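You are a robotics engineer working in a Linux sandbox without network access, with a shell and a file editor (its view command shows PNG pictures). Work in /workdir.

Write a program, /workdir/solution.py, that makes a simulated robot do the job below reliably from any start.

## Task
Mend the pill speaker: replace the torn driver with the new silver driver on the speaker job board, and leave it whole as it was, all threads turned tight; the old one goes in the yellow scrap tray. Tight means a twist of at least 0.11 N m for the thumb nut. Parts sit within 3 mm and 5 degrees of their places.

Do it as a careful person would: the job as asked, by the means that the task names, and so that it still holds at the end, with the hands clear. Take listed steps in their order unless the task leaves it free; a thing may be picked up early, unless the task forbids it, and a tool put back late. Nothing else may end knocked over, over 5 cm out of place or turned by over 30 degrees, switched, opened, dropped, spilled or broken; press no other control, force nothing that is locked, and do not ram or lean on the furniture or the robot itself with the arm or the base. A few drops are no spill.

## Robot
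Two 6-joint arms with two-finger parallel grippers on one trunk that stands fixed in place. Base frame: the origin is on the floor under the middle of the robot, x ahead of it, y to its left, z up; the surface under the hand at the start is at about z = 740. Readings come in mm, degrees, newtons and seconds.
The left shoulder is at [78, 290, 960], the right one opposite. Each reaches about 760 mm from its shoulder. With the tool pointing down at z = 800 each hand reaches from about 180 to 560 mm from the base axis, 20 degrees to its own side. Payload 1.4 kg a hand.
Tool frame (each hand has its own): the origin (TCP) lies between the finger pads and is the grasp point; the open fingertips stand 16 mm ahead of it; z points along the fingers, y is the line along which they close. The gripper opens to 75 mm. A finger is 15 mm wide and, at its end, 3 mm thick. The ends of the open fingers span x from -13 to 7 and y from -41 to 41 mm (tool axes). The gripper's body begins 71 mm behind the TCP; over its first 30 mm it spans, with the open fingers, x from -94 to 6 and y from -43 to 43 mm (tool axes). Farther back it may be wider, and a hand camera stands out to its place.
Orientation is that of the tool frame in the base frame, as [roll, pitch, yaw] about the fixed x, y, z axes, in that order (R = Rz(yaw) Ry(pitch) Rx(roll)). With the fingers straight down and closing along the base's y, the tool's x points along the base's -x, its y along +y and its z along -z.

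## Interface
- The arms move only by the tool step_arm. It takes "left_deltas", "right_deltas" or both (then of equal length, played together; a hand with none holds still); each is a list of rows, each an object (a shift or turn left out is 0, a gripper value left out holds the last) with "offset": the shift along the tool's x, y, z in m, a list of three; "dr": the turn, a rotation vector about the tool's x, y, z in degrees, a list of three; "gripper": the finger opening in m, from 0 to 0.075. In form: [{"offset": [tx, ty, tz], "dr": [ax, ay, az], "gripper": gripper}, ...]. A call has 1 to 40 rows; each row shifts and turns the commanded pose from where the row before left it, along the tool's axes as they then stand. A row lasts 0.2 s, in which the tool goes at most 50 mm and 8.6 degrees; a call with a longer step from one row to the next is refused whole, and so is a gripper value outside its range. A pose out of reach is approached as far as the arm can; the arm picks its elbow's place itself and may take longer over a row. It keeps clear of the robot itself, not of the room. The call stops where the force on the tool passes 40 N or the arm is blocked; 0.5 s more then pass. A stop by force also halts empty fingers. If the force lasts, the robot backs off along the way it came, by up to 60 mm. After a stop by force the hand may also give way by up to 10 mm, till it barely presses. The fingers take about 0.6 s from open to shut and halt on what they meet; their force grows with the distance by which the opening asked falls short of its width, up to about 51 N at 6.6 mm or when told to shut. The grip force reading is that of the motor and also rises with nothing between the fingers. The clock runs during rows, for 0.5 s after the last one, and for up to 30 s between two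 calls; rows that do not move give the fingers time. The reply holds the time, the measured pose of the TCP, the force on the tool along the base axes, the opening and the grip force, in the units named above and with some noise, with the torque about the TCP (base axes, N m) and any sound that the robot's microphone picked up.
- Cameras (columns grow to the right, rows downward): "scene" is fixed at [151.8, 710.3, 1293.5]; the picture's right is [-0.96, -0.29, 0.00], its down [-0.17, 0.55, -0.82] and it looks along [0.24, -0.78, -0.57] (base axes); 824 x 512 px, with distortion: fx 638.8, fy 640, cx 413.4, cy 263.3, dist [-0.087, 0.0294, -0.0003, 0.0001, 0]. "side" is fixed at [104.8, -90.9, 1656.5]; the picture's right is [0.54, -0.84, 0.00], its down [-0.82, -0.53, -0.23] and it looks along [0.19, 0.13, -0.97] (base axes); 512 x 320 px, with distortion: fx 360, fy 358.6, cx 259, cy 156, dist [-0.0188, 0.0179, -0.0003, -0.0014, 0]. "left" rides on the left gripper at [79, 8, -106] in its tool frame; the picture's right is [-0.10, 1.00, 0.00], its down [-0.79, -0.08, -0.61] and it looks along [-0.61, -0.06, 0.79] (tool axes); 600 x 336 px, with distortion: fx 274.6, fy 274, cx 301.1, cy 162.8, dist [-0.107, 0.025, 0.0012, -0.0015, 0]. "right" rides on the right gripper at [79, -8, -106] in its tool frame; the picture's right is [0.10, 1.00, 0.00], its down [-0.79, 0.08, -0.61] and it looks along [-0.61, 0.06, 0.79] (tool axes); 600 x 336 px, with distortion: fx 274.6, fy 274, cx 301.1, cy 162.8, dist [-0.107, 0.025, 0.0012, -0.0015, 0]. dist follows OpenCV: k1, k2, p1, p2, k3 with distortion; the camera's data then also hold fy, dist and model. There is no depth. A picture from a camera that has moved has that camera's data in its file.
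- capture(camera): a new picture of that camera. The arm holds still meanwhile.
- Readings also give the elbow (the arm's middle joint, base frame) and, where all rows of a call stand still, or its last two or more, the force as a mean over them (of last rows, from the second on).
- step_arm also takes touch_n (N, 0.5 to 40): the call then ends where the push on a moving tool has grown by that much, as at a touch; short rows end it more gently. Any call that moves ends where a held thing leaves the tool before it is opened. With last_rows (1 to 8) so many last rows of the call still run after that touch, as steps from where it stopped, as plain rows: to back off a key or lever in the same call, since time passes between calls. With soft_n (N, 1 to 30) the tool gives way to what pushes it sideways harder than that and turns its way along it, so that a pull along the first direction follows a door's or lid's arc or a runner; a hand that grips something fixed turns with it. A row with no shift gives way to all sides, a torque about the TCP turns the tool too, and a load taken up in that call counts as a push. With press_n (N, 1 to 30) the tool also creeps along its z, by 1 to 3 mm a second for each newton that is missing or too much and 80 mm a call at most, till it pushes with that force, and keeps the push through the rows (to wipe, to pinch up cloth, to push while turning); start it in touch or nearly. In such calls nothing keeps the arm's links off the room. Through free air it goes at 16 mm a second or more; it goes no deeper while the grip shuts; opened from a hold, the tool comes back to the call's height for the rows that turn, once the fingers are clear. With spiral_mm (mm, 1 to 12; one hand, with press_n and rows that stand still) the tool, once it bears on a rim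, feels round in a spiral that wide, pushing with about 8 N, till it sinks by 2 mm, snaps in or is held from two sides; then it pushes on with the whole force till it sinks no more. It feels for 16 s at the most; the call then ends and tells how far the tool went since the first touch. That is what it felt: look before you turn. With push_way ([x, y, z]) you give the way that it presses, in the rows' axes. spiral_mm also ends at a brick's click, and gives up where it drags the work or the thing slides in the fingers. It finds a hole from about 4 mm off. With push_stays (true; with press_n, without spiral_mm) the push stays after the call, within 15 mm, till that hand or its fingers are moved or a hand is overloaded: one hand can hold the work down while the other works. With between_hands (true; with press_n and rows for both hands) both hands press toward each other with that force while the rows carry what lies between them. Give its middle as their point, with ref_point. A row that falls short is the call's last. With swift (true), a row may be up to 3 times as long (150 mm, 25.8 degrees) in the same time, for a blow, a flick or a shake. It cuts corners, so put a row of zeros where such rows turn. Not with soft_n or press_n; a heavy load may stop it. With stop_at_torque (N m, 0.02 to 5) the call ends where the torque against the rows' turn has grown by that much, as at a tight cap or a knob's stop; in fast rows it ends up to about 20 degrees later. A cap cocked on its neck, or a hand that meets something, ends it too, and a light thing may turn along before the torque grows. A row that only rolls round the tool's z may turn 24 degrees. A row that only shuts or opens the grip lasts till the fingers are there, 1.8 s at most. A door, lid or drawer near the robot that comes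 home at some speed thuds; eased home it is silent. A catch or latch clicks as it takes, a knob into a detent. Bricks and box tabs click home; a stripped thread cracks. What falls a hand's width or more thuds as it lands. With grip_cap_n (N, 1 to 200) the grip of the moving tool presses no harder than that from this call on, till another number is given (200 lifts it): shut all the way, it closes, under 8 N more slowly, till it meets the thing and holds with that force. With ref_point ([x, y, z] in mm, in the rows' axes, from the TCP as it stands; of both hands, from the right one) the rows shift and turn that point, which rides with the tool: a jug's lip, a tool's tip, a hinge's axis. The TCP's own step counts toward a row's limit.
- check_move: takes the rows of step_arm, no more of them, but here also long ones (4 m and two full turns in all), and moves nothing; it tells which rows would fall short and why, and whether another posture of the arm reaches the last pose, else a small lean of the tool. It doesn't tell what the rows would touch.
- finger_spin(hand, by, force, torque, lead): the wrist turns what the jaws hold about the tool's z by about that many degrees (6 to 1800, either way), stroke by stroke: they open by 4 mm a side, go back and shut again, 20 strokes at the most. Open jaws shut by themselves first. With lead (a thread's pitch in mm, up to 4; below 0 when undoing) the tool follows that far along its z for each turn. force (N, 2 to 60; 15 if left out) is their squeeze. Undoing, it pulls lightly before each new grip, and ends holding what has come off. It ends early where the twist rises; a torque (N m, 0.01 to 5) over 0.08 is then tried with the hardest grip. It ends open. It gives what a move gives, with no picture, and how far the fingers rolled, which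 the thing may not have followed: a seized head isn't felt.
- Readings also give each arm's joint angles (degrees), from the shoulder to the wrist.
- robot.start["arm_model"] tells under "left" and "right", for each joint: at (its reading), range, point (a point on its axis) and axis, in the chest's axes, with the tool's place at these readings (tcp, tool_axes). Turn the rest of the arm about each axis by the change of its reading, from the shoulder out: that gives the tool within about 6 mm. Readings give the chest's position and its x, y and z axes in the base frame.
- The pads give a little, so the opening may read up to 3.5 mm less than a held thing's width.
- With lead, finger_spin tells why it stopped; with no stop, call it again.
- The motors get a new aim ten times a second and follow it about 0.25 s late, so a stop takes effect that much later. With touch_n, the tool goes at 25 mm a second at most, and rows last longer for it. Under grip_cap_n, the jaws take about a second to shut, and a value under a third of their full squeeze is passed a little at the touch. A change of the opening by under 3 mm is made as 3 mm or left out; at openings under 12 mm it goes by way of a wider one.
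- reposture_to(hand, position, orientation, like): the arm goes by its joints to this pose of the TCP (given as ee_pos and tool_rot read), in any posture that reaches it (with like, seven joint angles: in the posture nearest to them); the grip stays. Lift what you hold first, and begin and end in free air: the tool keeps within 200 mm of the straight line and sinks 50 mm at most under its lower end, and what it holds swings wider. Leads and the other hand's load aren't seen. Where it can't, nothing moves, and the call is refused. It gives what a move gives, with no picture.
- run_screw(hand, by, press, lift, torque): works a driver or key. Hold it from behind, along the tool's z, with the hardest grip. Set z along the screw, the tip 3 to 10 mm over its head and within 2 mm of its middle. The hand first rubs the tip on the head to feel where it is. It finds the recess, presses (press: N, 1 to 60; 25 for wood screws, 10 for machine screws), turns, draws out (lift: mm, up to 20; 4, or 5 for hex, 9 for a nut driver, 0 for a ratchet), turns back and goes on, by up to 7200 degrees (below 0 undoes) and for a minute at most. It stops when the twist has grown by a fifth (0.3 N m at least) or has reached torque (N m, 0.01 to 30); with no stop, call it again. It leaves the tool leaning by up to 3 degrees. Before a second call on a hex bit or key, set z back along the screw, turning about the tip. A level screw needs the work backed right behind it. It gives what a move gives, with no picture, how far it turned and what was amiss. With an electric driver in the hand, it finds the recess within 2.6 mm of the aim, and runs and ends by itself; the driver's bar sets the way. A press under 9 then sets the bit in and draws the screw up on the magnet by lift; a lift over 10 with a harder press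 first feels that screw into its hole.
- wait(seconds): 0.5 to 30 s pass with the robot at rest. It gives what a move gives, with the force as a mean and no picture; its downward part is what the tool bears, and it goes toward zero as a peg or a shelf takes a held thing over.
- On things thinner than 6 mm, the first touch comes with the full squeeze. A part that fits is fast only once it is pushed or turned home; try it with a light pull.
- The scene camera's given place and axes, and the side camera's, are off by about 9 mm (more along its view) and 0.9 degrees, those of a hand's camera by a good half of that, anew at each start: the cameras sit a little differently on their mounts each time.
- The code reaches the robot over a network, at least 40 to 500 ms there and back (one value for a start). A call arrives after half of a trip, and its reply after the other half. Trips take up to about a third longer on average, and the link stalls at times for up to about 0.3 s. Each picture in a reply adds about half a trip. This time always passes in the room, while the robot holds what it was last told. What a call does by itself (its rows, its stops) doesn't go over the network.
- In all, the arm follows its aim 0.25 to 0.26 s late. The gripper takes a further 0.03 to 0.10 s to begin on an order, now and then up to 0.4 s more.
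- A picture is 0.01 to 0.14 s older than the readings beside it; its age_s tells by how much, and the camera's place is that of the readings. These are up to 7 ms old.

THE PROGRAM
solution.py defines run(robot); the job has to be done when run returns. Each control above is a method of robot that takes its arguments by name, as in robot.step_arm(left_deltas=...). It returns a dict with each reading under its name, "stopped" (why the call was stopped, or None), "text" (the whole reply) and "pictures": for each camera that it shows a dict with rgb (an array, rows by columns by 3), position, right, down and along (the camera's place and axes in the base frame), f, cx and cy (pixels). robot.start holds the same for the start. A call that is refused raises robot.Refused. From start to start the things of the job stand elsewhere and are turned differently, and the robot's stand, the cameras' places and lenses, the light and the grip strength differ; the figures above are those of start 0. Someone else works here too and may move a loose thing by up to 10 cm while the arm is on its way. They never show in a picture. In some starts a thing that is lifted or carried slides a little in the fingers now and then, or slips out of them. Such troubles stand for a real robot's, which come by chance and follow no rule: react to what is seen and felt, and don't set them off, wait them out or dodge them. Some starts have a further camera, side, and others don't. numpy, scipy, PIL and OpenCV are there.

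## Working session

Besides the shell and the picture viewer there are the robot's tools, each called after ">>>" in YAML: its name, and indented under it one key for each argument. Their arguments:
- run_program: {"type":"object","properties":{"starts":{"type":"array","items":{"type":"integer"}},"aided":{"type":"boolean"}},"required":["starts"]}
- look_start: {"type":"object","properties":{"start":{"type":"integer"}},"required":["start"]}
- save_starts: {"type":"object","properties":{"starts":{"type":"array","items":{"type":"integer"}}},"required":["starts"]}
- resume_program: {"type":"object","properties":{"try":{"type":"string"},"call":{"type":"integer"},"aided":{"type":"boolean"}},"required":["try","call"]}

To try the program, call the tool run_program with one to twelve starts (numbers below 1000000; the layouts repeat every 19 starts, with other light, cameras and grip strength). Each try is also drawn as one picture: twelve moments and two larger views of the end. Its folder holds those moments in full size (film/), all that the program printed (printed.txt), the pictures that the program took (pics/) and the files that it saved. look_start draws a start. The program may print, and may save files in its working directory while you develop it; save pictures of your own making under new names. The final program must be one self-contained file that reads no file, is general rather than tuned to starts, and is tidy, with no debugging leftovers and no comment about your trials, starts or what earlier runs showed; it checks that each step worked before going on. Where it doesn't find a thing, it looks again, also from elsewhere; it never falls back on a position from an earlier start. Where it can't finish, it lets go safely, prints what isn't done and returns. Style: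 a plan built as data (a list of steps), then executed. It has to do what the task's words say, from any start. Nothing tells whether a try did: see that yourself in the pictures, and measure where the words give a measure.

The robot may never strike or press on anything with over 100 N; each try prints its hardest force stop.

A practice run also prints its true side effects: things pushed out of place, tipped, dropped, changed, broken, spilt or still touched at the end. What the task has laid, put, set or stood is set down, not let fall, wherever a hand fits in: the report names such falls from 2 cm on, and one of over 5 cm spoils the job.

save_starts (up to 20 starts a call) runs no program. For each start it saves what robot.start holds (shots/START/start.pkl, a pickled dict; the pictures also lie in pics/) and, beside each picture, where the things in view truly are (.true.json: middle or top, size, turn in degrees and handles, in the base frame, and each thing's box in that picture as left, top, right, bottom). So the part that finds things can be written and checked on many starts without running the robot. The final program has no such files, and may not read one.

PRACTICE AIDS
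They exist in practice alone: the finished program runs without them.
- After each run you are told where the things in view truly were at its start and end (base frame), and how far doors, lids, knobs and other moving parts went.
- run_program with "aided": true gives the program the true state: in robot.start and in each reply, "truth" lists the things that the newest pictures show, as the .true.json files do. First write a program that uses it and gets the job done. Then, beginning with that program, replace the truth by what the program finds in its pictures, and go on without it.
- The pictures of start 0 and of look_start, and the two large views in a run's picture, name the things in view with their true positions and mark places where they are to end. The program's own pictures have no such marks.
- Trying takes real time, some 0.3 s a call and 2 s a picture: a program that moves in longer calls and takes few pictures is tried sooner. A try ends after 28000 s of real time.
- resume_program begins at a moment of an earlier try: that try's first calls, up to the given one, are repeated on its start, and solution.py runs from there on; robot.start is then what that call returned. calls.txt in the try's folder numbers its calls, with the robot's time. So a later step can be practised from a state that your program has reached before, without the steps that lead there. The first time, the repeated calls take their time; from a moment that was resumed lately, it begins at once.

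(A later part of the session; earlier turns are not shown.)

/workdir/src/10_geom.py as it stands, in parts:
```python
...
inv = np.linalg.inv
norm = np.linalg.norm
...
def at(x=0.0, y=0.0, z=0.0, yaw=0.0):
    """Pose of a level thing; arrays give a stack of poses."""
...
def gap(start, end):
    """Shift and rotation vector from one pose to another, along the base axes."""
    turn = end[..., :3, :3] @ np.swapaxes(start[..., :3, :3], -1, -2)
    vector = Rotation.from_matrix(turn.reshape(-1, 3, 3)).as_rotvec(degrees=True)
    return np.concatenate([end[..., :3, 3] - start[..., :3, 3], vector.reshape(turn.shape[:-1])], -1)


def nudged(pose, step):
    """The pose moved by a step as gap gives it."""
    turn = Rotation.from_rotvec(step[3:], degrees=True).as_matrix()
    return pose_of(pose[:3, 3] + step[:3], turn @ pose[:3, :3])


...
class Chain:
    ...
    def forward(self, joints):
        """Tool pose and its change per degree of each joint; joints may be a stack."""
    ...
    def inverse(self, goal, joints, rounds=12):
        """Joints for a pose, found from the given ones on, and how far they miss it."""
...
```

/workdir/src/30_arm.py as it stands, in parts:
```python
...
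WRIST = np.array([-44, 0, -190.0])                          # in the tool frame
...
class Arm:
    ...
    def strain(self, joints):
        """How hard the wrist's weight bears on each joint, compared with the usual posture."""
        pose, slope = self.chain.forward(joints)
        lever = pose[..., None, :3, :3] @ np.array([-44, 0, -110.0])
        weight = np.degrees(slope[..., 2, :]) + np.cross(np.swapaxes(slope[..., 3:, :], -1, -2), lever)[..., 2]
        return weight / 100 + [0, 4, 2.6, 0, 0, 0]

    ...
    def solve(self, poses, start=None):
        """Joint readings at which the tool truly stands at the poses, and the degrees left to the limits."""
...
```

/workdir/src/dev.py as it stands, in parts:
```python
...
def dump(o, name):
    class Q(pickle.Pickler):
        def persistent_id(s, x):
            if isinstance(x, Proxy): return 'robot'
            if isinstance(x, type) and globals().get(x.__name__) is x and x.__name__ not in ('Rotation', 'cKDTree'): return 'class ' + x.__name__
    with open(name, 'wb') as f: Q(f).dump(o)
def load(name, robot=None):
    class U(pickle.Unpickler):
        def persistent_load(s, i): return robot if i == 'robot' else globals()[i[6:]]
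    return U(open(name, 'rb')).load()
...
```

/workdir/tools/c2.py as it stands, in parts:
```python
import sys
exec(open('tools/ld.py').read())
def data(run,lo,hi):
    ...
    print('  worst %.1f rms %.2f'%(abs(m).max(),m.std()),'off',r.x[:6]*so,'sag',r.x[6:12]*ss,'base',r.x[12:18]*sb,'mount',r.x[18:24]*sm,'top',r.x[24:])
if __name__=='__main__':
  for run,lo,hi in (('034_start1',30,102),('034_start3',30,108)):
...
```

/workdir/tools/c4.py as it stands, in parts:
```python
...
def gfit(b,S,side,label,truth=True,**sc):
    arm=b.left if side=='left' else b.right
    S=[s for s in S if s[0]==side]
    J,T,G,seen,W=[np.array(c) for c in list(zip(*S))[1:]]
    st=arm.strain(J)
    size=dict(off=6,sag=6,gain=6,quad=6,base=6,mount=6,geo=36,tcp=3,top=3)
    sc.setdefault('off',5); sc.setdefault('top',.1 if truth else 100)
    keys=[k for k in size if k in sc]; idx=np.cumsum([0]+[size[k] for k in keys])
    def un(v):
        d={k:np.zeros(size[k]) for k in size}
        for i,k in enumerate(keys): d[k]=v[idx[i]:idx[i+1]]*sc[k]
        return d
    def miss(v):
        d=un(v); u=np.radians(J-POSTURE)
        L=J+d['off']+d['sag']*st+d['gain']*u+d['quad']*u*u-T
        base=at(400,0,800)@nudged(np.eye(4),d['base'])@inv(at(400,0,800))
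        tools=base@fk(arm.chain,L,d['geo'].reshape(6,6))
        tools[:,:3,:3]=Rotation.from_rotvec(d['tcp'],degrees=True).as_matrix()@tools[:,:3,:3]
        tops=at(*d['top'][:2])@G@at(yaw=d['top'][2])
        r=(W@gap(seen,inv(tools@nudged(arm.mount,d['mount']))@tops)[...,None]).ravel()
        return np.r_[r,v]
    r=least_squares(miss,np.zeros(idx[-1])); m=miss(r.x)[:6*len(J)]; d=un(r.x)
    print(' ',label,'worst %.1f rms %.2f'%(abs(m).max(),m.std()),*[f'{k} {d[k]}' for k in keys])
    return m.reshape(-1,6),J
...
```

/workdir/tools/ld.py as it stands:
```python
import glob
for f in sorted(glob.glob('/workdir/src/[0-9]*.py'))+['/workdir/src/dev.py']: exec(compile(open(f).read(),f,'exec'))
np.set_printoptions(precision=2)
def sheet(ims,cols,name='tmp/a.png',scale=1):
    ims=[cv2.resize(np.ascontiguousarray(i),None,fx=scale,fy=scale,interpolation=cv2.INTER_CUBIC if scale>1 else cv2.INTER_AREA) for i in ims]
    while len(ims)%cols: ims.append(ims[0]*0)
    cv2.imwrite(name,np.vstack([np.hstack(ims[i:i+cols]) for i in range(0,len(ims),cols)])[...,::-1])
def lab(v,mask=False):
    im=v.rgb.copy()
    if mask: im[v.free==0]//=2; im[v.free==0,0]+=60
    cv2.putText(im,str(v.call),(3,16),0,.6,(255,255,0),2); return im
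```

>>> run_program:
  starts: [1,20,23,21]
  aided: true

```text
start 1: the program ran to its end; ended at 247 s after 170 calls; force stops 0; side effects: none; picture: runs/037_start1/film.png
truly, at the start (base frame, mm): pill speaker housing middle [526.0, 89.0, 776.0], turned -63.0 degrees; silver driver middle [494.0, 327.0, 762.0], turned -148.0 degrees; pill speaker grille middle [526.0, 89.0, 790.0], turned -63.0 degrees; yellow scrap tray top [521.0, -138.0, 753.0], turned 90.0 degrees; parts rest middle [368.0, 98.0, 756.0], turned -90.0 degrees; solder reel middle [331.0, -290.0, 754.0], turned -85.0 degrees; speaker job board middle [463.0, 98.0, 744.0], turned -90.0 degrees; scrap tray middle [521.0, -138.0, 759.0], turned -90.0 degrees; solder reel middle [331.0, -376.0, 754.0], turned -94.0 degrees; flux tin middle [331.0, -460.0, 755.0], turned -90.0 degrees; wooden caddy middle [571.0, -380.0, 762.0], turned -90.0 degrees
truly, at the end (base frame, mm): pill speaker housing middle [526.0, 89.0, 776.0], turned -63.0 degrees; silver driver middle [494.0, 327.0, 762.0], turned -148.0 degrees; pill speaker grille middle [526.0, 89.0, 790.0], turned -63.0 degrees; yellow scrap tray top [521.0, -138.0, 753.0], turned 90.0 degrees; parts rest middle [368.0, 98.0, 756.0], turned -90.0 degrees; speaker job board middle [463.0, 98.0, 744.0], turned -90.0 degrees; scrap tray middle [521.0, -138.0, 759.0], turned -90.0 degrees; solder reel middle [331.0, -290.0, 754.0], turned -85.0 degrees; speaker leaflet middle [770.0, 54.0, 873.0], turned -91.0 degrees

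start 20: the program ran to its end; ended at 213 s after 168 calls; force stops 0; side effects: none; picture: runs/037_start20/film.png
truly, at the start (base frame, mm): pill speaker housing middle [526.0, 89.0, 776.0], turned -63.0 degrees; silver driver middle [494.0, 327.0, 762.0], turned -148.0 degrees; pill speaker grille middle [526.0, 89.0, 790.0], turned -63.0 degrees; yellow scrap tray top [521.0, -138.0, 753.0], turned 90.0 degrees; parts rest middle [368.0, 98.0, 756.0], turned -90.0 degrees; speaker job board middle [463.0, 97.0, 744.0], turned -90.0 degrees; solder reel middle [331.0, -290.0, 754.0], turned -85.0 degrees; scrap tray middle [521.0, -138.0, 759.0], turned -90.0 degrees; solder reel middle [331.0, -376.0, 754.0], turned -94.0 degrees
truly, at the end (base frame, mm): pill speaker housing middle [526.0, 89.0, 776.0], turned -63.0 degrees; silver driver middle [494.0, 327.0, 762.0], turned -148.0 degrees; pill speaker grille middle [526.0, 89.0, 790.0], turned -63.0 degrees; yellow scrap tray top [521.0, -138.0, 753.0], turned 90.0 degrees; parts rest middle [368.0, 98.0, 756.0], turned -90.0 degrees; speaker job board middle [463.0, 97.0, 744.0], turned -90.0 degrees; scrap tray middle [521.0, -138.0, 759.0], turned -90.0 degrees; solder reel middle [331.0, -290.0, 754.0], turned -85.0 degrees; speaker leaflet middle [770.0, 54.0, 873.0], turned -91.0 degrees

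start 23: the program ran to its end; ended at 234 s after 168 calls; force stops 0; side effects: none; picture: runs/037_start23/film.png
truly, at the start (base frame, mm): pill speaker housing middle [508.0, 34.0, 776.0], turned -96.0 degrees; silver driver middle [382.0, 114.0, 762.0], turned 41.0 degrees; pill speaker grille middle [508.0, 34.0, 790.0], turned -96.0 degrees; yellow scrap tray top [411.0, -195.0, 753.0], turned -60.0 degrees; parts rest middle [310.0, -5.0, 756.0], turned -91.0 degrees; speaker job board middle [405.0, -7.0, 744.0], turned -91.0 degrees; scrap tray middle [411.0, -195.0, 759.0], turned 120.0 degrees; solder reel middle [281.0, -390.0, 754.0], turned -85.0 degrees
truly, at the end (base frame, mm): pill speaker housing middle [508.0, 34.0, 776.0], turned -96.0 degrees; silver driver middle [382.0, 114.0, 762.0], turned 41.0 degrees; pill speaker grille middle [508.0, 34.0, 790.0], turned -96.0 degrees; yellow scrap tray top [411.0, -195.0, 753.0], turned -60.0 degrees; speaker job board middle [405.0, -7.0, 744.0], turned -91.0 degrees; parts rest middle [310.0, -5.0, 756.0], turned -91.0 degrees; speaker leaflet middle [710.0, -66.0, 873.0], turned -96.0 degrees; scrap tray middle [411.0, -195.0, 759.0], turned 120.0 degrees; blue cloth middle [697.0, 334.0, 762.0], its own corners [[716.0, 272.0, 741.0], [636.0, 241.0, 758.0], [668.0, 397.0, 741.0], [838.0, 289.0, 760.0]], 19% lying open

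start 21: the program ran to its end; ended at 262 s after 171 calls; force stops 0; side effects: none; picture: runs/037_start21/film.png
truly, at the start (base frame, mm): pill speaker housing middle [447.0, 82.0, 776.0], turned -104.0 degrees; silver driver middle [300.0, 217.0, 762.0], turned -39.0 degrees; pill speaker grille middle [447.0, 82.0, 790.0], turned -104.0 degrees; yellow scrap tray top [454.0, -115.0, 753.0], turned -135.0 degrees; parts rest middle [264.0, 46.0, 756.0], turned -92.0 degrees; speaker job board middle [359.0, 43.0, 744.0], turned -92.0 degrees; scrap tray middle [454.0, -115.0, 759.0], turned 45.0 degrees; solder reel middle [231.0, -340.0, 754.0], turned -85.0 degrees; solder reel middle [231.0, -426.0, 754.0], turned -94.0 degrees; speaker leaflet middle [677.0, 7.0, 873.0], turned -92.0 degrees
truly, at the end (base frame, mm): pill speaker housing middle [447.0, 82.0, 776.0], turned -104.0 degrees; silver driver middle [300.0, 217.0, 762.0], turned -39.0 degrees; pill speaker grille middle [447.0, 82.0, 790.0], turned -104.0 degrees; yellow scrap tray top [454.0, -115.0, 753.0], turned -135.0 degrees; speaker job board middle [359.0, 43.0, 744.0], turned -92.0 degrees; speaker leaflet middle [677.0, 7.0, 873.0], turned -92.0 degrees; scrap tray middle [454.0, -115.0, 759.0], turned 45.0 degrees; parts rest middle [264.0, 46.0, 756.0], turned -92.0 degrees; blue cloth middle [647.0, 384.0, 762.0], its own corners [[666.0, 322.0, 741.0], [586.0, 291.0, 758.0], [618.0, 447.0, 741.0], [788.0, 339.0, 760.0]], 19% lying open
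```

```bash
cd /workdir && cat > tools/c6.py <<'E'
import sys
sys.argv=['x','y']
exec(open('tools/c4.py').read())
D={}
for s in (1,20,23,21):
    b,S=data('037_start%d'%s,20,999); D[s]=(b,S)
dump(D,'tmp/cal37.pkl')
for s,(b,S) in D.items():
  for arm in b.arms:
    print(s,arm.side,len([x for x in S if x[0]==arm.side]))
    gfit(b,S,arm.side,'base',base=np.array([20,20,20,1,1,1]))
b,S=D[1]; arm=b.left
for side,J,T,G,seen,W in S:
    if side!='left': continue
    tool=G@inv(seen)@inv(arm.mount); read=arm.chain.forward(J-T)[0]
    print(J.round(),'tcp',read[:3,3].round(),'true-read',gap(read,tool).round(1),'dq',(arm.chain.inverse(tool,J)[0]-J+T).round(1))
E
python tools/c6.py
```

```text
1 left 28
  base worst 23.6 rms 4.40 off [ 0.35  3.27 -5.28  9.17  0.17 -1.13] base [16.39  0.54 -4.17 -0.97 -1.68 -0.24] top [-0. -0.  0.]
1 right 35
  base worst 3.7 rms 1.03 off [ 0.43  1.68 -0.13  0.57  1.39 -1.57] base [ 4.66  2.09  8.77  0.2  -0.99  0.05] top [-0. -0. -0.]
20 left 26
  base worst 24.9 rms 4.25 off [ 0.46  4.13 -5.46  9.13  0.22 -1.01] base [17.68  1.2   1.05 -1.25 -2.31 -0.27] top [-0. -0.  0.]
20 right 36
  base worst 3.9 rms 0.97 off [ 0.43  1.25 -0.17  0.57  1.42 -1.57] base [ 3.39  1.38  5.09 -0.07 -0.63  0.04] top [-0. -0. -0.]
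23 left 35
  base worst 8.1 rms 1.51 off [ 0.07  0.96  0.07 -2.94 -0.64 -0.67] base [-7.88  3.87  5.35  0.03 -0.48  0.04] top [ 0. -0. -0.]
23 right 34
  base worst 4.5 rms 0.99 off [-0.35  1.27 -0.03 -1.98 -0.54 -2.07] base [-6.25  1.76  6.41 -0.13 -1.01 -0.12] top [ 0. -0.  0.]
21 left 29
  base worst 77.0 rms 9.68 off [ 0.17  5.16  1.06 -0.41  0.14 -1.38] base [14.79 -6.85 39.67 -2.   -4.94 -0.12] top [-0.  0.  0.]
21 right 35
  base worst 3.5 rms 0.94 off [ 0.01  0.27  0.05  1.22 -0.54  4.35] base [ 6.4  -5.94 -1.56 -0.18 -0.25  0.17] top [-0.  0. -0.]
[ 10.  62.  37.  77.  51. -88.] tcp [560. 141. 873.] true-read [-14.1   0.1  -6.2   0.9   4.3  -1.4] dq [ 0.3  3.9 -6.3  7.7  0.1 -1.5]
[  23.   55.   48.   72.   74. -102.] tcp [531.  93. 866.] true-read [-8.   6.8 -7.4  2.2  4.5 -1.7] dq [-0.3  5.1 -8.3  8.7  0.2 -2.1]
[ 38.  58.  45.  69. 104. -90.] tcp [524.  43. 877.] true-read [-3.2 10.5 -6.6  3.5  4.2 -1.8] dq [-0.7  4.  -6.5  7.3  0.  -2.5]
[ 31.  42.  70.  55.  91. -75.] tcp [502.  87. 883.] true-read [ 0.8 10.1 -8.8  2.8  4.3 -1.7] dq [-1.1  4.4 -6.2  6.9 -0.3 -2.8]
[ 24.  43.  73.  44.  65. -68.] tcp [517.  61. 865.] true-read [-0.1  8.6 -9.7  2.2  3.9 -1.4] dq [-0.9  4.6 -7.1  8.  -0.2 -2.6]
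[ 10.  39.  68.  60.  60. -77.] tcp [525. 170. 916.] true-read [-1.6  2.9 -9.8  0.8  4.2 -1.2] dq [-0.4  5.1 -7.   7.1 -0.3 -1.8]
[ 21.  16. 104.  30.  80.   9.] tcp [436. 119. 916.] true-read [  1.1   8.5 -13.1   2.2   4.1  -1.3] dq [-1.1  4.2 -4.   4.9 -0.5 -2.5]
[ 30.  16. 102.  32.  98.  -2.] tcp [433. 113. 920.] true-read [  2.3  11.2 -11.7   2.9   4.2  -1.5] dq [-1.6  3.7 -3.5  4.5 -1.  -3. ]
[ 34.  25.  82.  55. 107.  51.] tcp [425.  73. 945.] true-read [ 1.  12.4 -8.9  3.3  4.4 -1.5] dq [-1.4  3.8 -4.3  5.1 -0.5 -3.1]
[ 45.  35.  81.  48. 130.  56.] tcp [439.  38. 897.] true-read [ 5.1 14.6 -7.3  4.4  4.2 -1.4] dq [-1.8  3.1 -3.8  4.2 -0.5 -4. ]
[ 31.  46.  69.  44. 122.  76.] tcp [542.  77. 864.] true-read [ -0.2   9.8 -10.3   3.3   5.   -1.4] dq [-1.   4.5 -6.9  6.9 -0.4 -2.8]
[ 35.  51.  60.  64. 130. 102.] tcp [516.  76. 862.] true-read [ 1.1 11.3 -6.3  3.5  4.9 -1.3] dq [-1.2  4.8 -7.8  7.   0.  -3.2]
[ 48.  43.  62.  70. 130.  95.] tcp [431.  -6. 916.] true-read [ 4.2 15.1 -7.4  4.4  4.3 -1.4] dq [-1.7  3.5 -4.7  4.8 -0.3 -4.1]
[ 36.  62.  38.  76. 129.  87.] tcp [519.  49. 869.] true-read [-7.9 11.  -5.8  3.6  5.  -1.5] dq [-0.5  4.8 -8.   7.9 -0.1 -2.5]
[ 28.  42.  61.  67. 104.  99.] tcp [498.  60. 920.] true-read [ -1.7  10.  -10.1   2.8   5.   -1.6] dq [-1.   5.3 -7.8  7.5 -0.2 -2.7]
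[19. 38. 74. 53. 85. 97.] tcp [512.  80. 906.] true-read [ -1.8   6.6 -11.3   2.    5.   -1.5] dq [-0.7  5.3 -7.6  7.9 -0.2 -2.2]
[ 8. 47. 60. 67. 76. 97.] tcp [537. 152. 903.] true-read [-6.2  2.1 -6.4 -0.4  4.5 -1.7] dq [-0.5  4.5 -6.6  7.  -1.2 -2.2]
[20. 54. 41. 79. 93. 96.] tcp [530.  93. 914.] true-read [-12.5   4.3  -6.4   1.9   5.3  -1.9] dq [ -0.    5.9 -10.1   9.7  -0.1  -1.9]
[12. 67. 32. 78. 73. 57.] tcp [534. 108. 860.] true-read [-16.7   1.4  -3.6   1.4   4.9  -1.8] dq [ 0.4  5.5 -9.9  9.9  0.3 -1.4]
[ 30.  51.  39.  82. 108.  39.] tcp [480.  89. 939.] true-read [-7.3 10.8 -5.7  2.7  5.  -1.7] dq [-0.7  5.  -7.8  7.7 -0.3 -2.4]
[22. 50. 55. 55. 84. 14.] tcp [528.  82. 886.] true-read [-6.6  6.9 -8.   2.4  4.6 -1.6] dq [-0.3  5.  -8.   8.4 -0.1 -1.9]
[22. 44. 75. 30. 84. 11.] tcp [541.  75. 853.] true-read [ -1.3   7.5 -12.3   2.6   4.4  -1.4] dq [-0.6  4.6 -6.9  7.5 -0.3 -2.1]
[20. 23. 87. 51. 76.  1.] tcp [433. 125. 940.] true-read [ 0.   7.4 -9.3  1.8  4.2 -1.5] dq [-0.9  4.3 -4.7  5.5 -0.4 -2.4]
[ 27.  38.  58.  74. 100. -16.] tcp [463. 139. 968.] true-read [ 0.6  9.8 -5.6  2.2  4.4 -1.6] dq [-1.1  4.6 -6.3  6.2 -0.4 -2.7]
[ 17.  49.  41.  80.  74. -13.] tcp [493. 134. 955.] true-read [-11.    4.   -5.4   1.5   4.4  -1.7] dq [ 0.1  4.  -6.   7.1 -0.  -1.8]
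[ 27.  66.  24.  81.  92. -26.] tcp [523.  92. 885.] true-read [-17.6   7.8  -4.4   2.5   5.   -1.9] dq [ 0.2  4.2 -7.2  8.5 -0.2 -1.7]
[ 28.  40.  83.  24. 107.  35.] tcp [539.  75. 855.] true-read [ -0.2   9.7 -14.5   3.2   4.7  -1.4] dq [-0.9  4.1 -5.6  6.4 -0.6 -2.5]
[ -1.  32.  82.  60.  49. -82.] tcp [488. 233. 911.] true-read [ 0.  -3.4 -6.5 -0.1  3.8 -1.1] dq [ 0.4  4.3 -5.5  5.6 -0.1 -0.9]
```

```bash
cd /workdir && cat > tools/c7.py <<'E'
import sys
exec(open('tools/ld.py').read())
D=load('tmp/cal37.pkl')
def cols(s,side):
    b,S=D[s]; arm=b.left if side=='left' else b.right
    return arm,[np.array(c) for c in list(zip(*[x for x in S if x[0]==side]))[1:]]
def fit(s,side,model,scales,label='',show=False):
    arm,(J,T,G,seen,W)=cols(s,side)
    keys=list(scales); idx=np.cumsum([0]+[np.size(scales[k]) for k in keys])
    un=lambda v:{k:v[idx[i]:idx[i+1]]*scales[k] for i,k in enumerate(keys)}
    def miss(v):
        d=un(v); tools=model(arm,J,T,d)
        tops=at(*d['top'][:2])@G@at(yaw=d['top'][2]); m=nudged(arm.mount,d['mount']) if 'mount' in d else arm.mount
        return np.r_[(W@gap(seen,inv(tools@m)@tops)[...,None]).ravel(),v]
    r=least_squares(miss,np.zeros(idx[-1]),loss='soft_l1',f_scale=3); m=miss(r.x)[:6*len(J)]; d=un(r.x)
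    print(s,side[0],label,'worst %.1f rms %.2f med %.2f'%(abs(m).max(),m.std(),np.median(abs(m))),*[f'{k} {d[k]}' for k in keys])
    if show:
        tools=model(arm,J,T,d); tops=at(*d['top'][:2])@G@at(yaw=d['top'][2]); mm=nudged(arm.mount,d['mount']) if 'mount' in d else arm.mount
        e=gap(tools,tops@inv(seen)@inv(mm)); o=np.argsort(J[:,2])
        for k in o: print('   ',J[k].round(),e[k].round(1))
    return d
def dls(arm,J,c,lam,w):
    S=arm.chain.forward(J)[1]; wt=np.r_[[np.degrees(1e-3)]*3,w,w,w]; S=S*wt[:,None]   # m per rad
    t=c*np.r_[[1e-3]*3,[np.radians(1)*w]*3]
    return np.degrees(np.swapaxes(S,1,2)@np.linalg.solve(S@np.swapaxes(S,1,2)+lam**2*np.eye(6),np.broadcast_to(t,(len(J),6))[...,None]))[...,0]
def mA(arm,J,T,d):
    L=J+d['off']-T+(d['sag']*arm.strain(J) if 'sag' in d else 0)
    return arm.chain.forward(L+dls(arm,J,d['c'],0.05*np.exp(d['lam'][0]),0.3*np.exp(d['lam'][1])))[0]
def mB(arm,J,T,d):
    return at(400,0,800)@nudged(np.eye(4),d['c'])@inv(at(400,0,800))@arm.chain.forward(J+d['off']-T)[0]
off=np.array([1,1,1,4,2,3.]); c=np.array([20,20,20,2,2,2.]); top=np.array([.5,.5,.5])
if __name__=='__main__':
    fit(1,'left',mB,dict(off=off,c=c,top=top),'B',True)
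    fit(1,'left',mA,dict(off=off,c=c,lam=np.ones(2),top=top),'A',True)
    fit(21,'left',mB,dict(off=off,c=c,top=top),'B',True)
E
python tools/c7.py
```

```text
1 l B worst 27.2 rms 4.56 med 1.39 off [-0.06  1.73 -4.39  8.81  0.06 -1.32] c [ 14.37  -0.93 -11.82  -0.47  -0.8   -0.43] top [-0.01  0.    0.01]
    [ 27.  66.  24.  81.  92. -26.] [-9.5 -4.4  1.5 -0.   0.5 -0.2]
    [12. 67. 32. 78. 73. 57.] [-8.9 -3.6  1.2  0.6  0.1 -0.2]
    [ 10.  62.  37.  77.  51. -88.] [-7.6 -3.   0.7  0.3 -0.1 -0. ]
    [ 36.  62.  38.  76. 129.  87.] [-3.5 -2.3  0.6 -0.1  0.2 -0.1]
    [ 30.  51.  39.  82. 108.  39.] [ 0.3 -2.6 -0.8 -0.3  0.2 -0. ]
    [ 17.  49.  41.  80.  74. -13.] [-2.2 -4.   0.2  0.1 -0.3 -0.1]
    [20. 54. 41. 79. 93. 96.] [-3.4 -3.7  1.5  0.1  0.3 -0.2]
    [ 38.  58.  45.  69. 104. -90.] [-2.1 -0.9  0.9 -0.1 -0.  -0.1]
    [  23.   55.   48.   72.   74. -102.] [-3.  -0.8 -0.1  0.2  0.1 -0.1]
    [22. 50. 55. 55. 84. 14.] [-1.5 -1.5  0.6  0.2 -0.   0.1]
    [ 27.  38.  58.  74. 100. -16.] [ 5.6 -1.5 -1.1 -0.5 -0.3  0.1]
    [ 8. 47. 60. 67. 76. 97.] [-1.2 -0.2  1.1 -0.9 -0.4  0. ]
    [ 35.  51.  60.  64. 130. 102.] [ 2.6  1.   1.1 -0.1  0.1  0.1]
    [ 28.  42.  61.  67. 104.  99.] [ 3.9 -0.4 -0.9 -0.   0.2  0.1]
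    [ 48.  43.  62.  70. 130.  95.] [ 4.3 -0.1 -0.8 -0.4  0.5 -0. ]
    [ 10.  39.  68.  60.  60. -77.] [ 1.8 -0.4 -1.4  0.  -0.3  0.3]
    [ 31.  46.  69.  44. 122.  76.] [ 0.8  1.1  1.1 -0.1  0.1  0. ]
    [ 31.  42.  70.  55.  91. -75.] [ 1.3  1.2 -0.7 -0.2 -0.  -0. ]
    [ 24.  43.  73.  44.  65. -68.] [ 0.4  2.1  1.1  0.  -0.2  0.1]
    [19. 38. 74. 53. 85. 97.] [ 1.4  0.8 -0.7  0.2  0.3  0.2]
    [22. 44. 75. 30. 84. 11.] [-1.1  1.1  0.5  0.1 -0.1  0.1]
    [ 45.  35.  81.  48. 130.  56.] [ 2.6  2.7  0.  -0.3  0.2 -0. ]
    [ 34.  25.  82.  55. 107.  51.] [ 3.3  0.4 -1.1 -0.2  0.   0.1]
    [ -1.  32.  82.  60.  49. -82.] [ 0.4 -3.3 -0.2  0.4 -0.7  0.2]
    [ 28.  40.  83.  24. 107.  35.] [-1.7  2.7 -0.2  0.   0.   0. ]
    [20. 23. 87. 51. 76.  1.] [ 2.3 -0.  -2.2 -0.1 -0.3  0.1]
    [ 30.  16. 102.  32.  98.  -2.] [ 0.7  2.5 -1.4 -0.4 -0.1  0. ]
    [ 21.  16. 104.  30.  80.   9.] [ 0.   2.2 -1.9 -0.  -0.4  0.2]
1 l A worst 20.2 rms 3.22 med 0.98 off [ 1.87 -0.36 -0.65  6.23 -0.12 -1.45] c [31.18 11.41 -9.07  0.09 -0.06  0.95] lam [-0.05  2.5 ] top [ 1.61 -0.39 -0.67]
    [ 27.  66.  24.  81.  92. -26.] [-5.1 -6.9  3.3  0.1  0.4 -0.2]
    [12. 67. 32. 78. 73. 57.] [-0.1 -2.9  2.   0.5  0.3 -0.2]
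    [ 10.  62.  37.  77.  51. -88.] [-0.9  0.1  1.8  0.2  0.1 -0.1]
    [ 36.  62.  38.  76. 129.  87.] [-4.3 -4.3  0.2  0.1 -0.  -0.1]
    [ 30.  51.  39.  82. 108.  39.] [-1.6 -3.2  0.2 -0.1  0.1 -0. ]
    [ 17.  49.  41.  80.  74. -13.] [-2.2 -2.6  2.3  0.1 -0.2 -0.1]
    [20. 54. 41. 79. 93. 96.] [-2.  -3.2  2.7  0.2  0.3 -0.2]
    [ 38.  58.  45.  69. 104. -90.] [-2.9 -2.3  0.6  0.1 -0.3 -0.1]
    [  23.   55.   48.   72.   74. -102.] [-1.3 -0.7 -0.   0.4  0.1 -0.1]
    [22. 50. 55. 55. 84. 14.] [-1.1 -1.1  0.6  0.2  0.   0.1]
    [ 27.  38.  58.  74. 100. -16.] [ 1.6 -1.1 -0.2 -0.3 -0.4  0.1]
    [ 8. 47. 60. 67. 76. 97.] [-0.5  2.5  1.3 -1.1 -0.2  0. ]
    [ 35.  51.  60.  64. 130. 102.] [ 1.1 -0.2  0.2  0.1 -0.2  0.1]
    [ 28.  42.  61.  67. 104.  99.] [ 2.1 -0.2 -0.8  0.1  0.1  0.1]
    [ 48.  43.  62.  70. 130.  95.] [ 1.1 -1.1 -1.9 -0.   0.1 -0.1]
    [ 10.  39.  68.  60.  60. -77.] [ 0.9  2.4 -0.8 -0.1 -0.1  0.3]
    [ 31.  46.  69.  44. 122.  76.] [ 0.   0.5  0.2  0.1 -0.   0. ]
    [ 31.  42.  70.  55.  91. -75.] [ 0.1  0.6 -0.9  0.  -0.1  0. ]
    [ 24.  43.  73.  44.  65. -68.] [ 1.3  2.2  0.3  0.2 -0.2  0.1]
    [19. 38. 74. 53. 85. 97.] [ 1.4  1.6 -0.8  0.2  0.3  0.2]
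    [22. 44. 75. 30. 84. 11.] [-0.1  1.1 -0.7  0.2 -0.1  0.2]
    [ 45.  35.  81.  48. 130.  56.] [ 0.6  0.4 -0.7  0.  -0.1  0. ]
    [ 34.  25.  82.  55. 107.  51.] [ 0.5 -0.5 -0.6  0.  -0.2  0.1]
    [ -1.  32.  82.  60.  49. -82.] [-1.1  0.8  0.2 -0.  -0.4  0.2]
    [ 28.  40.  83.  24. 107.  35.] [-1.1  1.8 -1.4  0.1 -0.   0.1]
    [20. 23. 87. 51. 76.  1.] [ 0.4  0.3 -1.2 -0.  -0.3  0.1]
    [ 30.  16. 102.  32.  98.  -2.] [-0.6  0.8 -0.5 -0.2 -0.2  0.1]
    [ 21.  16. 104.  30.  80.   9.] [-0.2  1.5 -1.   0.1 -0.3  0.3]
21 l B worst 85.0 rms 10.31 med 0.81 off [-0.04  0.95  0.58 -0.12  0.36 -1.81] c [ 4.19 -2.75  6.65 -0.02 -0.9   0.1 ] top [-0.    0.   -0.01]
    [15. 61. 42. 79. 78. 50.] [-0.2  0.3 -0.8  0.2  0.5 -0. ]
    [29. 50. 52. 81. 95. 89.] [ 0.3 -0.7 -0.1  0.1 -0.4  0. ]
    [ 23.  54.  53.  78.  67. -80.] [ 1.3  0.3 -0.1 -0.1 -0.4  0.1]
    [ 32.  39.  55.  81.  85. -96.] [-1.   1.7 -0.5 -0.4 -0.2  0.2]
    [ 37.  51.  59.  61. 103. -10.] [-0.6  0.5  0.1 -0.2  0.   0. ]
    [ 44.  39.  61.  77. 104. -98.] [-2.8  1.4 -0.1 -0.6 -1.   0.1]
    [ 44.  51.  62.  81. 130. 110.] [10.4 37.1 -0.8 -0.2 -0.3  0.1]
    [17. 37. 64. 80. 77. 72.] [ 2.4 -0.6  0.3  0.4  0.8  0. ]
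    [ 16.  44.  71.  62.  51. -90.] [ -6.7 -26.9  -0.3   0.   -0.1   0.1]
    [ 30.  35.  73.  66. 105. 106.] [-1.4 -1.3 -0.8  0.3 -0.1 -0.1]
    [ 28.  28.  75.  66.  88. -64.] [ 0.5  0.5 -0.3 -0.1  0.2  0. ]
    [ 46.  42.  79.  53. 133.  67.] [ 0.2 -0.1 -0.5  0.  -0.1  0.1]
    [24. 38. 80. 45. 89. 28.] [-1.   0.2  0.1  0.2 -0.   0. ]
    [15. 36. 86. 59. 79. 92.] [ 0.9 -0.6  0.7  0.1  0.6  0.1]
    [ 23.  33.  87.  42.  65. -37.] [ 0.2  1.5 -0.1  0.1 -0.1  0.2]
    [ 40.  20.  89.  57. 107.  18.] [ 0.5  0.6 -0.1 -0.1  0.1  0. ]
    [ 45.  34.  91.  49. 103. -98.] [-0.4  0.  -0.2 -0.3 -1.  -0. ]
    [ 15.  17.  93.  59.  67. -63.] [ 0.7  0.  -0.7 -0.1  0.1  0. ]
    [ 37.  29.  98.  33. 126.  61.] [-0.7 -0.9  0.   0.1 -0.  -0. ]
    [ 23.  20. 101.  44.  85.  96.] [ 0.5 -0.1  0.5  0.3  0.3  0.1]
    [ 32.  26. 102.  30.  80. -50.] [ 0.7  1.3 -0.3 -0.1  0.1  0.1]
    [ 28.  26. 103.  23. 103.  37.] [-0.8 -0.3 -0.5  0.1  0.1 -0. ]
    [ 16.  27. 104.  27.  56. -60.] [ -7.7 -32.7  -0.1  -0.    0.    0.1]
    [ 49.  12. 110.  34. 119.  58.] [ 0.7 -0.3  0.4  0.1  0.3  0. ]
    [ 19.   1. 115.  43.  69. -15.] [2.  0.2 0.4 0.1 0.2 0. ]
    [ 36.  -1. 120.  33.  99.   6.] [ 0.8  0.1  0.8 -0.   0.2  0.1]
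    [ 39.  10. 122.  14. 117.  34.] [ 0.  -0.5  0.2  0.1  0.1 -0. ]
    [ 22.  -0. 123.  21.  84. -26.] [ 0.1 -0.4 -0.4 -0.2  0.  -0.1]
    [ 28.  14. 124.  -0.  91.   3.] [-0.  -0.1 -0.4 -0.1 -0.  -0.1]
```

```bash
cd /workdir && cat > tools/c8.py <<'E'
__name__='x'
exec(open('tools/c7.py').read())
def mC(arm,J,T,d):
    L=J+d['off']-T+(d['sag']*arm.strain(J) if 'sag' in d else 0)
    dq=dls(arm,J,d['c'],1e-4,0.3); n=norm(dq,axis=1) if NORM==2 else abs(dq).max(1)
    s=np.minimum(1,8*np.exp(d['lim'][0])/n)
    return arm.chain.forward(L+dq*s[:,None])[0]
for NORM in (2,9):
    fit(1,'left',mC,dict(off=off,c=c,lim=np.ones(1),top=top),'C%d'%NORM,NORM==2)
# free s per view
arm,(J,T,G,seen,W)=cols(1,'left')
def mS(arm,J,T,d):
    P=arm.chain.forward(J+d['off']-T)[0]; P[:,:3,3]+=d['c'][:3]*(1+d['s'][:,None]); return P
d=fit(1,'left',mS,dict(off=off,c=c[:3],s=np.full(len(J),.3),top=top),'S',True)
P=arm.chain.forward(J)[0]
for k in np.argsort(J[:,2]): print(J[k].round(),'%.2f'%(1+d['s'][k]),P[k,:3,3].round(), (P[k]@np.r_[WRIST,1])[:3].round())
E
python tools/c8.py | cut -c1-330
```

```text
1 l C2 worst 5.1 rms 1.23 med 0.66 off [ 0.57  0.29  0.58  4.57  0.04 -1.42] c [23.08  2.36 -0.05 -0.14 -0.23  0.37] lim [0.34] top [ 0.7  -0.27  0.02]
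    [ 27.  66.  24.  81.  92. -26.] [-0.2  0.3 -0.  -0.1  0.3  0. ]
    [12. 67. 32. 78. 73. 57.] [ 0.4 -0.6  0.2  0.3  0.1  0. ]
    [ 10.  62.  37.  77.  51. -88.] [-0.3 -0.  -0.3  0.1 -0.1  0.1]
    [ 36.  62.  38.  76. 129.  87.] [ 0.1 -0.3  0.2 -0.   0.  -0. ]
    [ 30.  51.  39.  82. 108.  39.] [ 1.6  0.9 -1.6 -0.2  0.1  0. ]
    [ 17.  49.  41.  80.  74. -13.] [-0.4 -0.5 -0.7 -0.  -0.3 -0. ]
    [20. 54. 41. 79. 93. 96.] [ 0.1 -0.6  0.9  0.   0.3 -0.1]
    [ 38.  58.  45.  69. 104. -90.] [-0.8  0.3  0.7 -0.  -0.2 -0.1]
    [  23.   55.   48.   72.   74. -102.] [ 0.4  0.8 -0.5  0.2  0.  -0. ]
    [22. 50. 55. 55. 84. 14.] [-0.6 -0.4  0.5  0.1  0.   0.1]
    [ 27.  38.  58.  74. 100. -16.] [-0.6  0.2 -0.8 -0.4 -0.3  0. ]
    [ 8. 47. 60. 67. 76. 97.] [-0.3  1.5  1.  -1.1 -0.3  0. ]
    [ 35.  51.  60.  64. 130. 102.] [ 0.5 -0.2  1.1  0.1 -0.1  0. ]
    [ 28.  42.  61.  67. 104.  99.] [-0.4  0.3 -0.4  0.1  0.2  0. ]
    [ 48.  43.  62.  70. 130.  95.] [ 0.1 -0.7 -0.7 -0.1  0.2 -0.1]
    [ 10.  39.  68.  60.  60. -77.] [-0.6  0.8 -1.  -0.1 -0.2  0.2]
    [ 31.  46.  69.  44. 122.  76.] [-0.2 -0.3  1.1  0.   0.  -0.1]
    [ 31.  42.  70.  55.  91. -75.] [-0.7  0.3 -0.5 -0.1 -0.1 -0.1]
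    [ 24.  43.  73.  44.  65. -68.] [ 0.   1.1  0.9  0.1 -0.2 -0. ]
    [19. 38. 74. 53. 85. 97.] [-0.1  0.8 -0.3  0.1  0.3  0.1]
    [22. 44. 75. 30. 84. 11.] [-0.6 -0.2  0.   0.1 -0.1  0.1]
    [ 45.  35.  81.  48. 130.  56.] [ 1.  -0.4  0.1 -0.1  0.  -0.1]
    [ 34.  25.  82.  55. 107.  51.] [-0.2 -0.1 -0.3 -0.  -0.1  0. ]
    [ -1.  32.  82.  60.  49. -82.] [-0.9 -1.5 -0.1  0.  -0.5  0.1]
    [ 28.  40.  83.  24. 107.  35.] [-0.4  0.3 -0.8  0.1  0.  -0. ]
    [20. 23. 87. 51. 76.  1.] [-0.1 -0.  -1.4 -0.1 -0.2  0. ]
    [ 30.  16. 102.  32.  98.  -2.] [ 0.3  0.2 -0.6 -0.3 -0.2 -0. ]
    [ 21.  16. 104.  30.  80.   9.] [ 0.6  0.7 -1.3  0.  -0.3  0.1]
1 l C9 worst 5.2 rms 1.23 med 0.68 off [ 0.57  0.3   0.57  4.58  0.04 -1.41] c [22.98  2.39 -0.05 -0.15 -0.22  0.35] lim [0.13] top [ 0.62 -0.25  0.01]
1 l S worst 4.9 rms 1.18 med 0.58 off [ 0.39  0.03  1.21  3.99 -0.05 -1.35] c [19.71  1.31 -0.06] s [-0.66 -0.32 -0.27  0.06  0.1   0.07  0.22  0.18  0.11  0.16  0.08  0.1   0.07 -0.41  0.03  0.07 -0.11 -0.51 -0.75 -0.36 -0.22  0.07  0.15  0.06 -0.49 -0.93  0.1   0.17] top [ 0.37 -0.15 -0.05]
    [ 27.  66.  24.  81.  92. -26.] [ 0.4  0.6  0.1  0.   0.4 -0.2]
    [12. 67. 32. 78. 73. 57.] [ 0.2 -1.   0.3  0.4  0.2 -0.2]
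    [ 10.  62.  37.  77.  51. -88.] [-0.  -0.6 -0.2  0.1 -0.  -0.1]
    [ 36.  62.  38.  76. 129.  87.] [-0.   0.2  0.2  0.   0.1 -0.1]
    [ 30.  51.  39.  82. 108.  39.] [ 0.1  1.3 -1.6 -0.2  0.2 -0.1]
    [ 17.  49.  41.  80.  74. -13.] [-0.3 -0.5 -0.8 -0.  -0.2 -0.1]
    [20. 54. 41. 79. 93. 96.] [ 0.6 -0.7  0.8  0.1  0.3 -0.2]
    [ 38.  58.  45.  69. 104. -90.] [-0.3  0.6  0.7  0.  -0.2 -0.1]
    [  23.   55.   48.   72.   74. -102.] [-0.   0.7 -0.5  0.2  0.1 -0.1]
    [22. 50. 55. 55. 84. 14.] [-0.  -0.3  0.4  0.1  0.   0.1]
    [ 27.  38.  58.  74. 100. -16.] [-0.9  0.8 -1.  -0.5 -0.3  0.1]
    [ 8. 47. 60. 67. 76. 97.] [-0.6  1.1  0.9 -1.2 -0.3  0. ]
    [ 35.  51.  60.  64. 130. 102.] [-0.   0.1  1.   0.1 -0.1  0.1]
    [ 28.  42.  61.  67. 104.  99.] [ 0.3  0.6 -0.7  0.   0.1  0.1]
    [ 48.  43.  62.  70. 130.  95.] [ 0.3 -0.3 -0.5 -0.1  0.2 -0.1]
    [ 10.  39.  68.  60.  60. -77.] [-0.8  0.6 -1.3 -0.2 -0.2  0.3]
    [ 31.  46.  69.  44. 122.  76.] [ 0.1 -0.4  0.9 -0.   0.   0. ]
    [ 31.  42.  70.  55.  91. -75.] [-0.1  0.3 -0.5 -0.1 -0.1  0. ]
    [ 24.  43.  73.  44.  65. -68.] [-0.1  0.9  0.8  0.  -0.2  0.1]
    [19. 38. 74. 53. 85. 97.] [ 0.5  0.7 -0.5  0.1  0.3  0.2]
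    [22. 44. 75. 30. 84. 11.] [-0.  -0.4 -0.1  0.1 -0.1  0.2]
    [ 45.  35.  81.  48. 130.  56.] [ 0.1 -0.6  0.4 -0.1 -0.  -0. ]
    [ 34.  25.  82.  55. 107.  51.] [-0.1 -0.1  0.  -0.1 -0.1  0.1]
    [ -1.  32.  82.  60.  49. -82.] [-1.3 -1.9 -0.2 -0.  -0.6  0.2]
    [ 28.  40.  83.  24. 107.  35.] [-0.  -0.1 -0.9  0.  -0.   0.1]
    [20. 23. 87. 51. 76.  1.] [-0.5 -0.1 -1.1 -0.2 -0.3  0.1]
    [ 30.  16. 102.  32.  98.  -2.] [-0.2 -0.1 -0.3 -0.3 -0.2  0.1]
    [ 21.  16. 104.  30.  80.   9.] [-0.7  0.5 -1.1 -0.1 -0.3  0.2]
[ 27.  66.  24.  81.  92. -26.] 0.07 [522.  91. 885.] [ 517.   64. 1078.]
[12. 67. 32. 78. 73. 57.] 0.25 [535. 109. 860.] [ 567.  195. 1032.]
[ 10.  62.  37.  77.  51. -88.] 0.34 [559. 141. 873.] [ 564.  226. 1049.]
[ 36.  62.  38.  76. 129.  87.] 0.59 [519.  48. 869.] [ 460.  -14. 1044.]
[ 30.  51.  39.  82. 108.  39.] 0.64 [479.  88. 940.] [ 471.   56. 1132.]
[ 17.  49.  41.  80.  74. -13.] 0.51 [493. 134. 954.] [ 515.  172. 1144.]
[20. 54. 41. 79. 93. 96.] 0.49 [529.  93. 914.] [ 518.  134. 1104.]
[ 38.  58.  45.  69. 104. -90.] 0.73 [524.  44. 877.] [ 453.  -13. 1049.]
[  23.   55.   48.   72.   74. -102.] 0.68 [531.  93. 866.] [ 515.  111. 1060.]
[22. 50. 55. 55. 84. 14.] 0.78 [528.  82. 886.] [ 517.  119. 1077.]
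[ 27.  38.  58.  74. 100. -16.] 1.06 [463. 138. 967.] [ 449.   94. 1157.]
[ 8. 47. 60. 67. 76. 97.] 0.89 [537. 151. 903.] [ 526.  241. 1076.]
[ 35.  51.  60.  64. 130. 102.] 1.10 [516.  75. 861.] [ 447.   14. 1033.]
[ 28.  42.  61.  67. 104.  99.] 1.03 [498.  61. 920.] [ 460.   77. 1111.]
[ 48.  43.  62.  70. 130.  95.] 1.07 [431.  -7. 916.] [ 353.  -52. 1089.]
[ 10.  39.  68.  60.  60. -77.] 1.07 [525. 168. 916.] [ 504.  231. 1099.]
[ 31.  46.  69.  44. 122.  76.] 1.08 [542.  77. 863.] [ 464.   47. 1039.]
[ 31.  42.  70.  55.  91. -75.] 1.06 [503.  87. 883.] [ 453.   65. 1071.]
[ 24.  43.  73.  44.  65. -68.] 1.10 [517.  61. 865.] [ 489.  121. 1048.]
[19. 38. 74. 53. 85. 97.] 1.07 [512.  80. 906.] [ 481.  154. 1084.]
[22. 44. 75. 30. 84. 11.] 1.07 [540.  74. 853.] [ 498.  123. 1037.]
[ 45.  35.  81.  48. 130.  56.] 1.16 [438.  37. 896.] [ 357.  -15. 1066.]
[ 34.  25.  82.  55. 107.  51.] 1.11 [426.  73. 946.] [ 387.   73. 1137.]
[ -1.  32.  82.  60.  49. -82.] 1.17 [488. 234. 911.] [ 473.  325. 1083.]
[ 28.  40.  83.  24. 107.  35.] 1.10 [539.  74. 856.] [ 460.   81. 1034.]
[20. 23. 87. 51. 76.  1.] 1.15 [433. 125. 940.] [ 429.  174. 1129.]
[ 30.  16. 102.  32.  98.  -2.] 1.18 [432. 112. 920.] [ 372.  115. 1105.]
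[ 21.  16. 104.  30.  80.   9.] 1.22 [435. 118. 917.] [ 398.  176. 1099.]/workdir/tools/c8.py:6: RuntimeWarning: divide by zero encountered in divide
  s=np.minimum(1,8*np.exp(d['lim'][0])/n)
```

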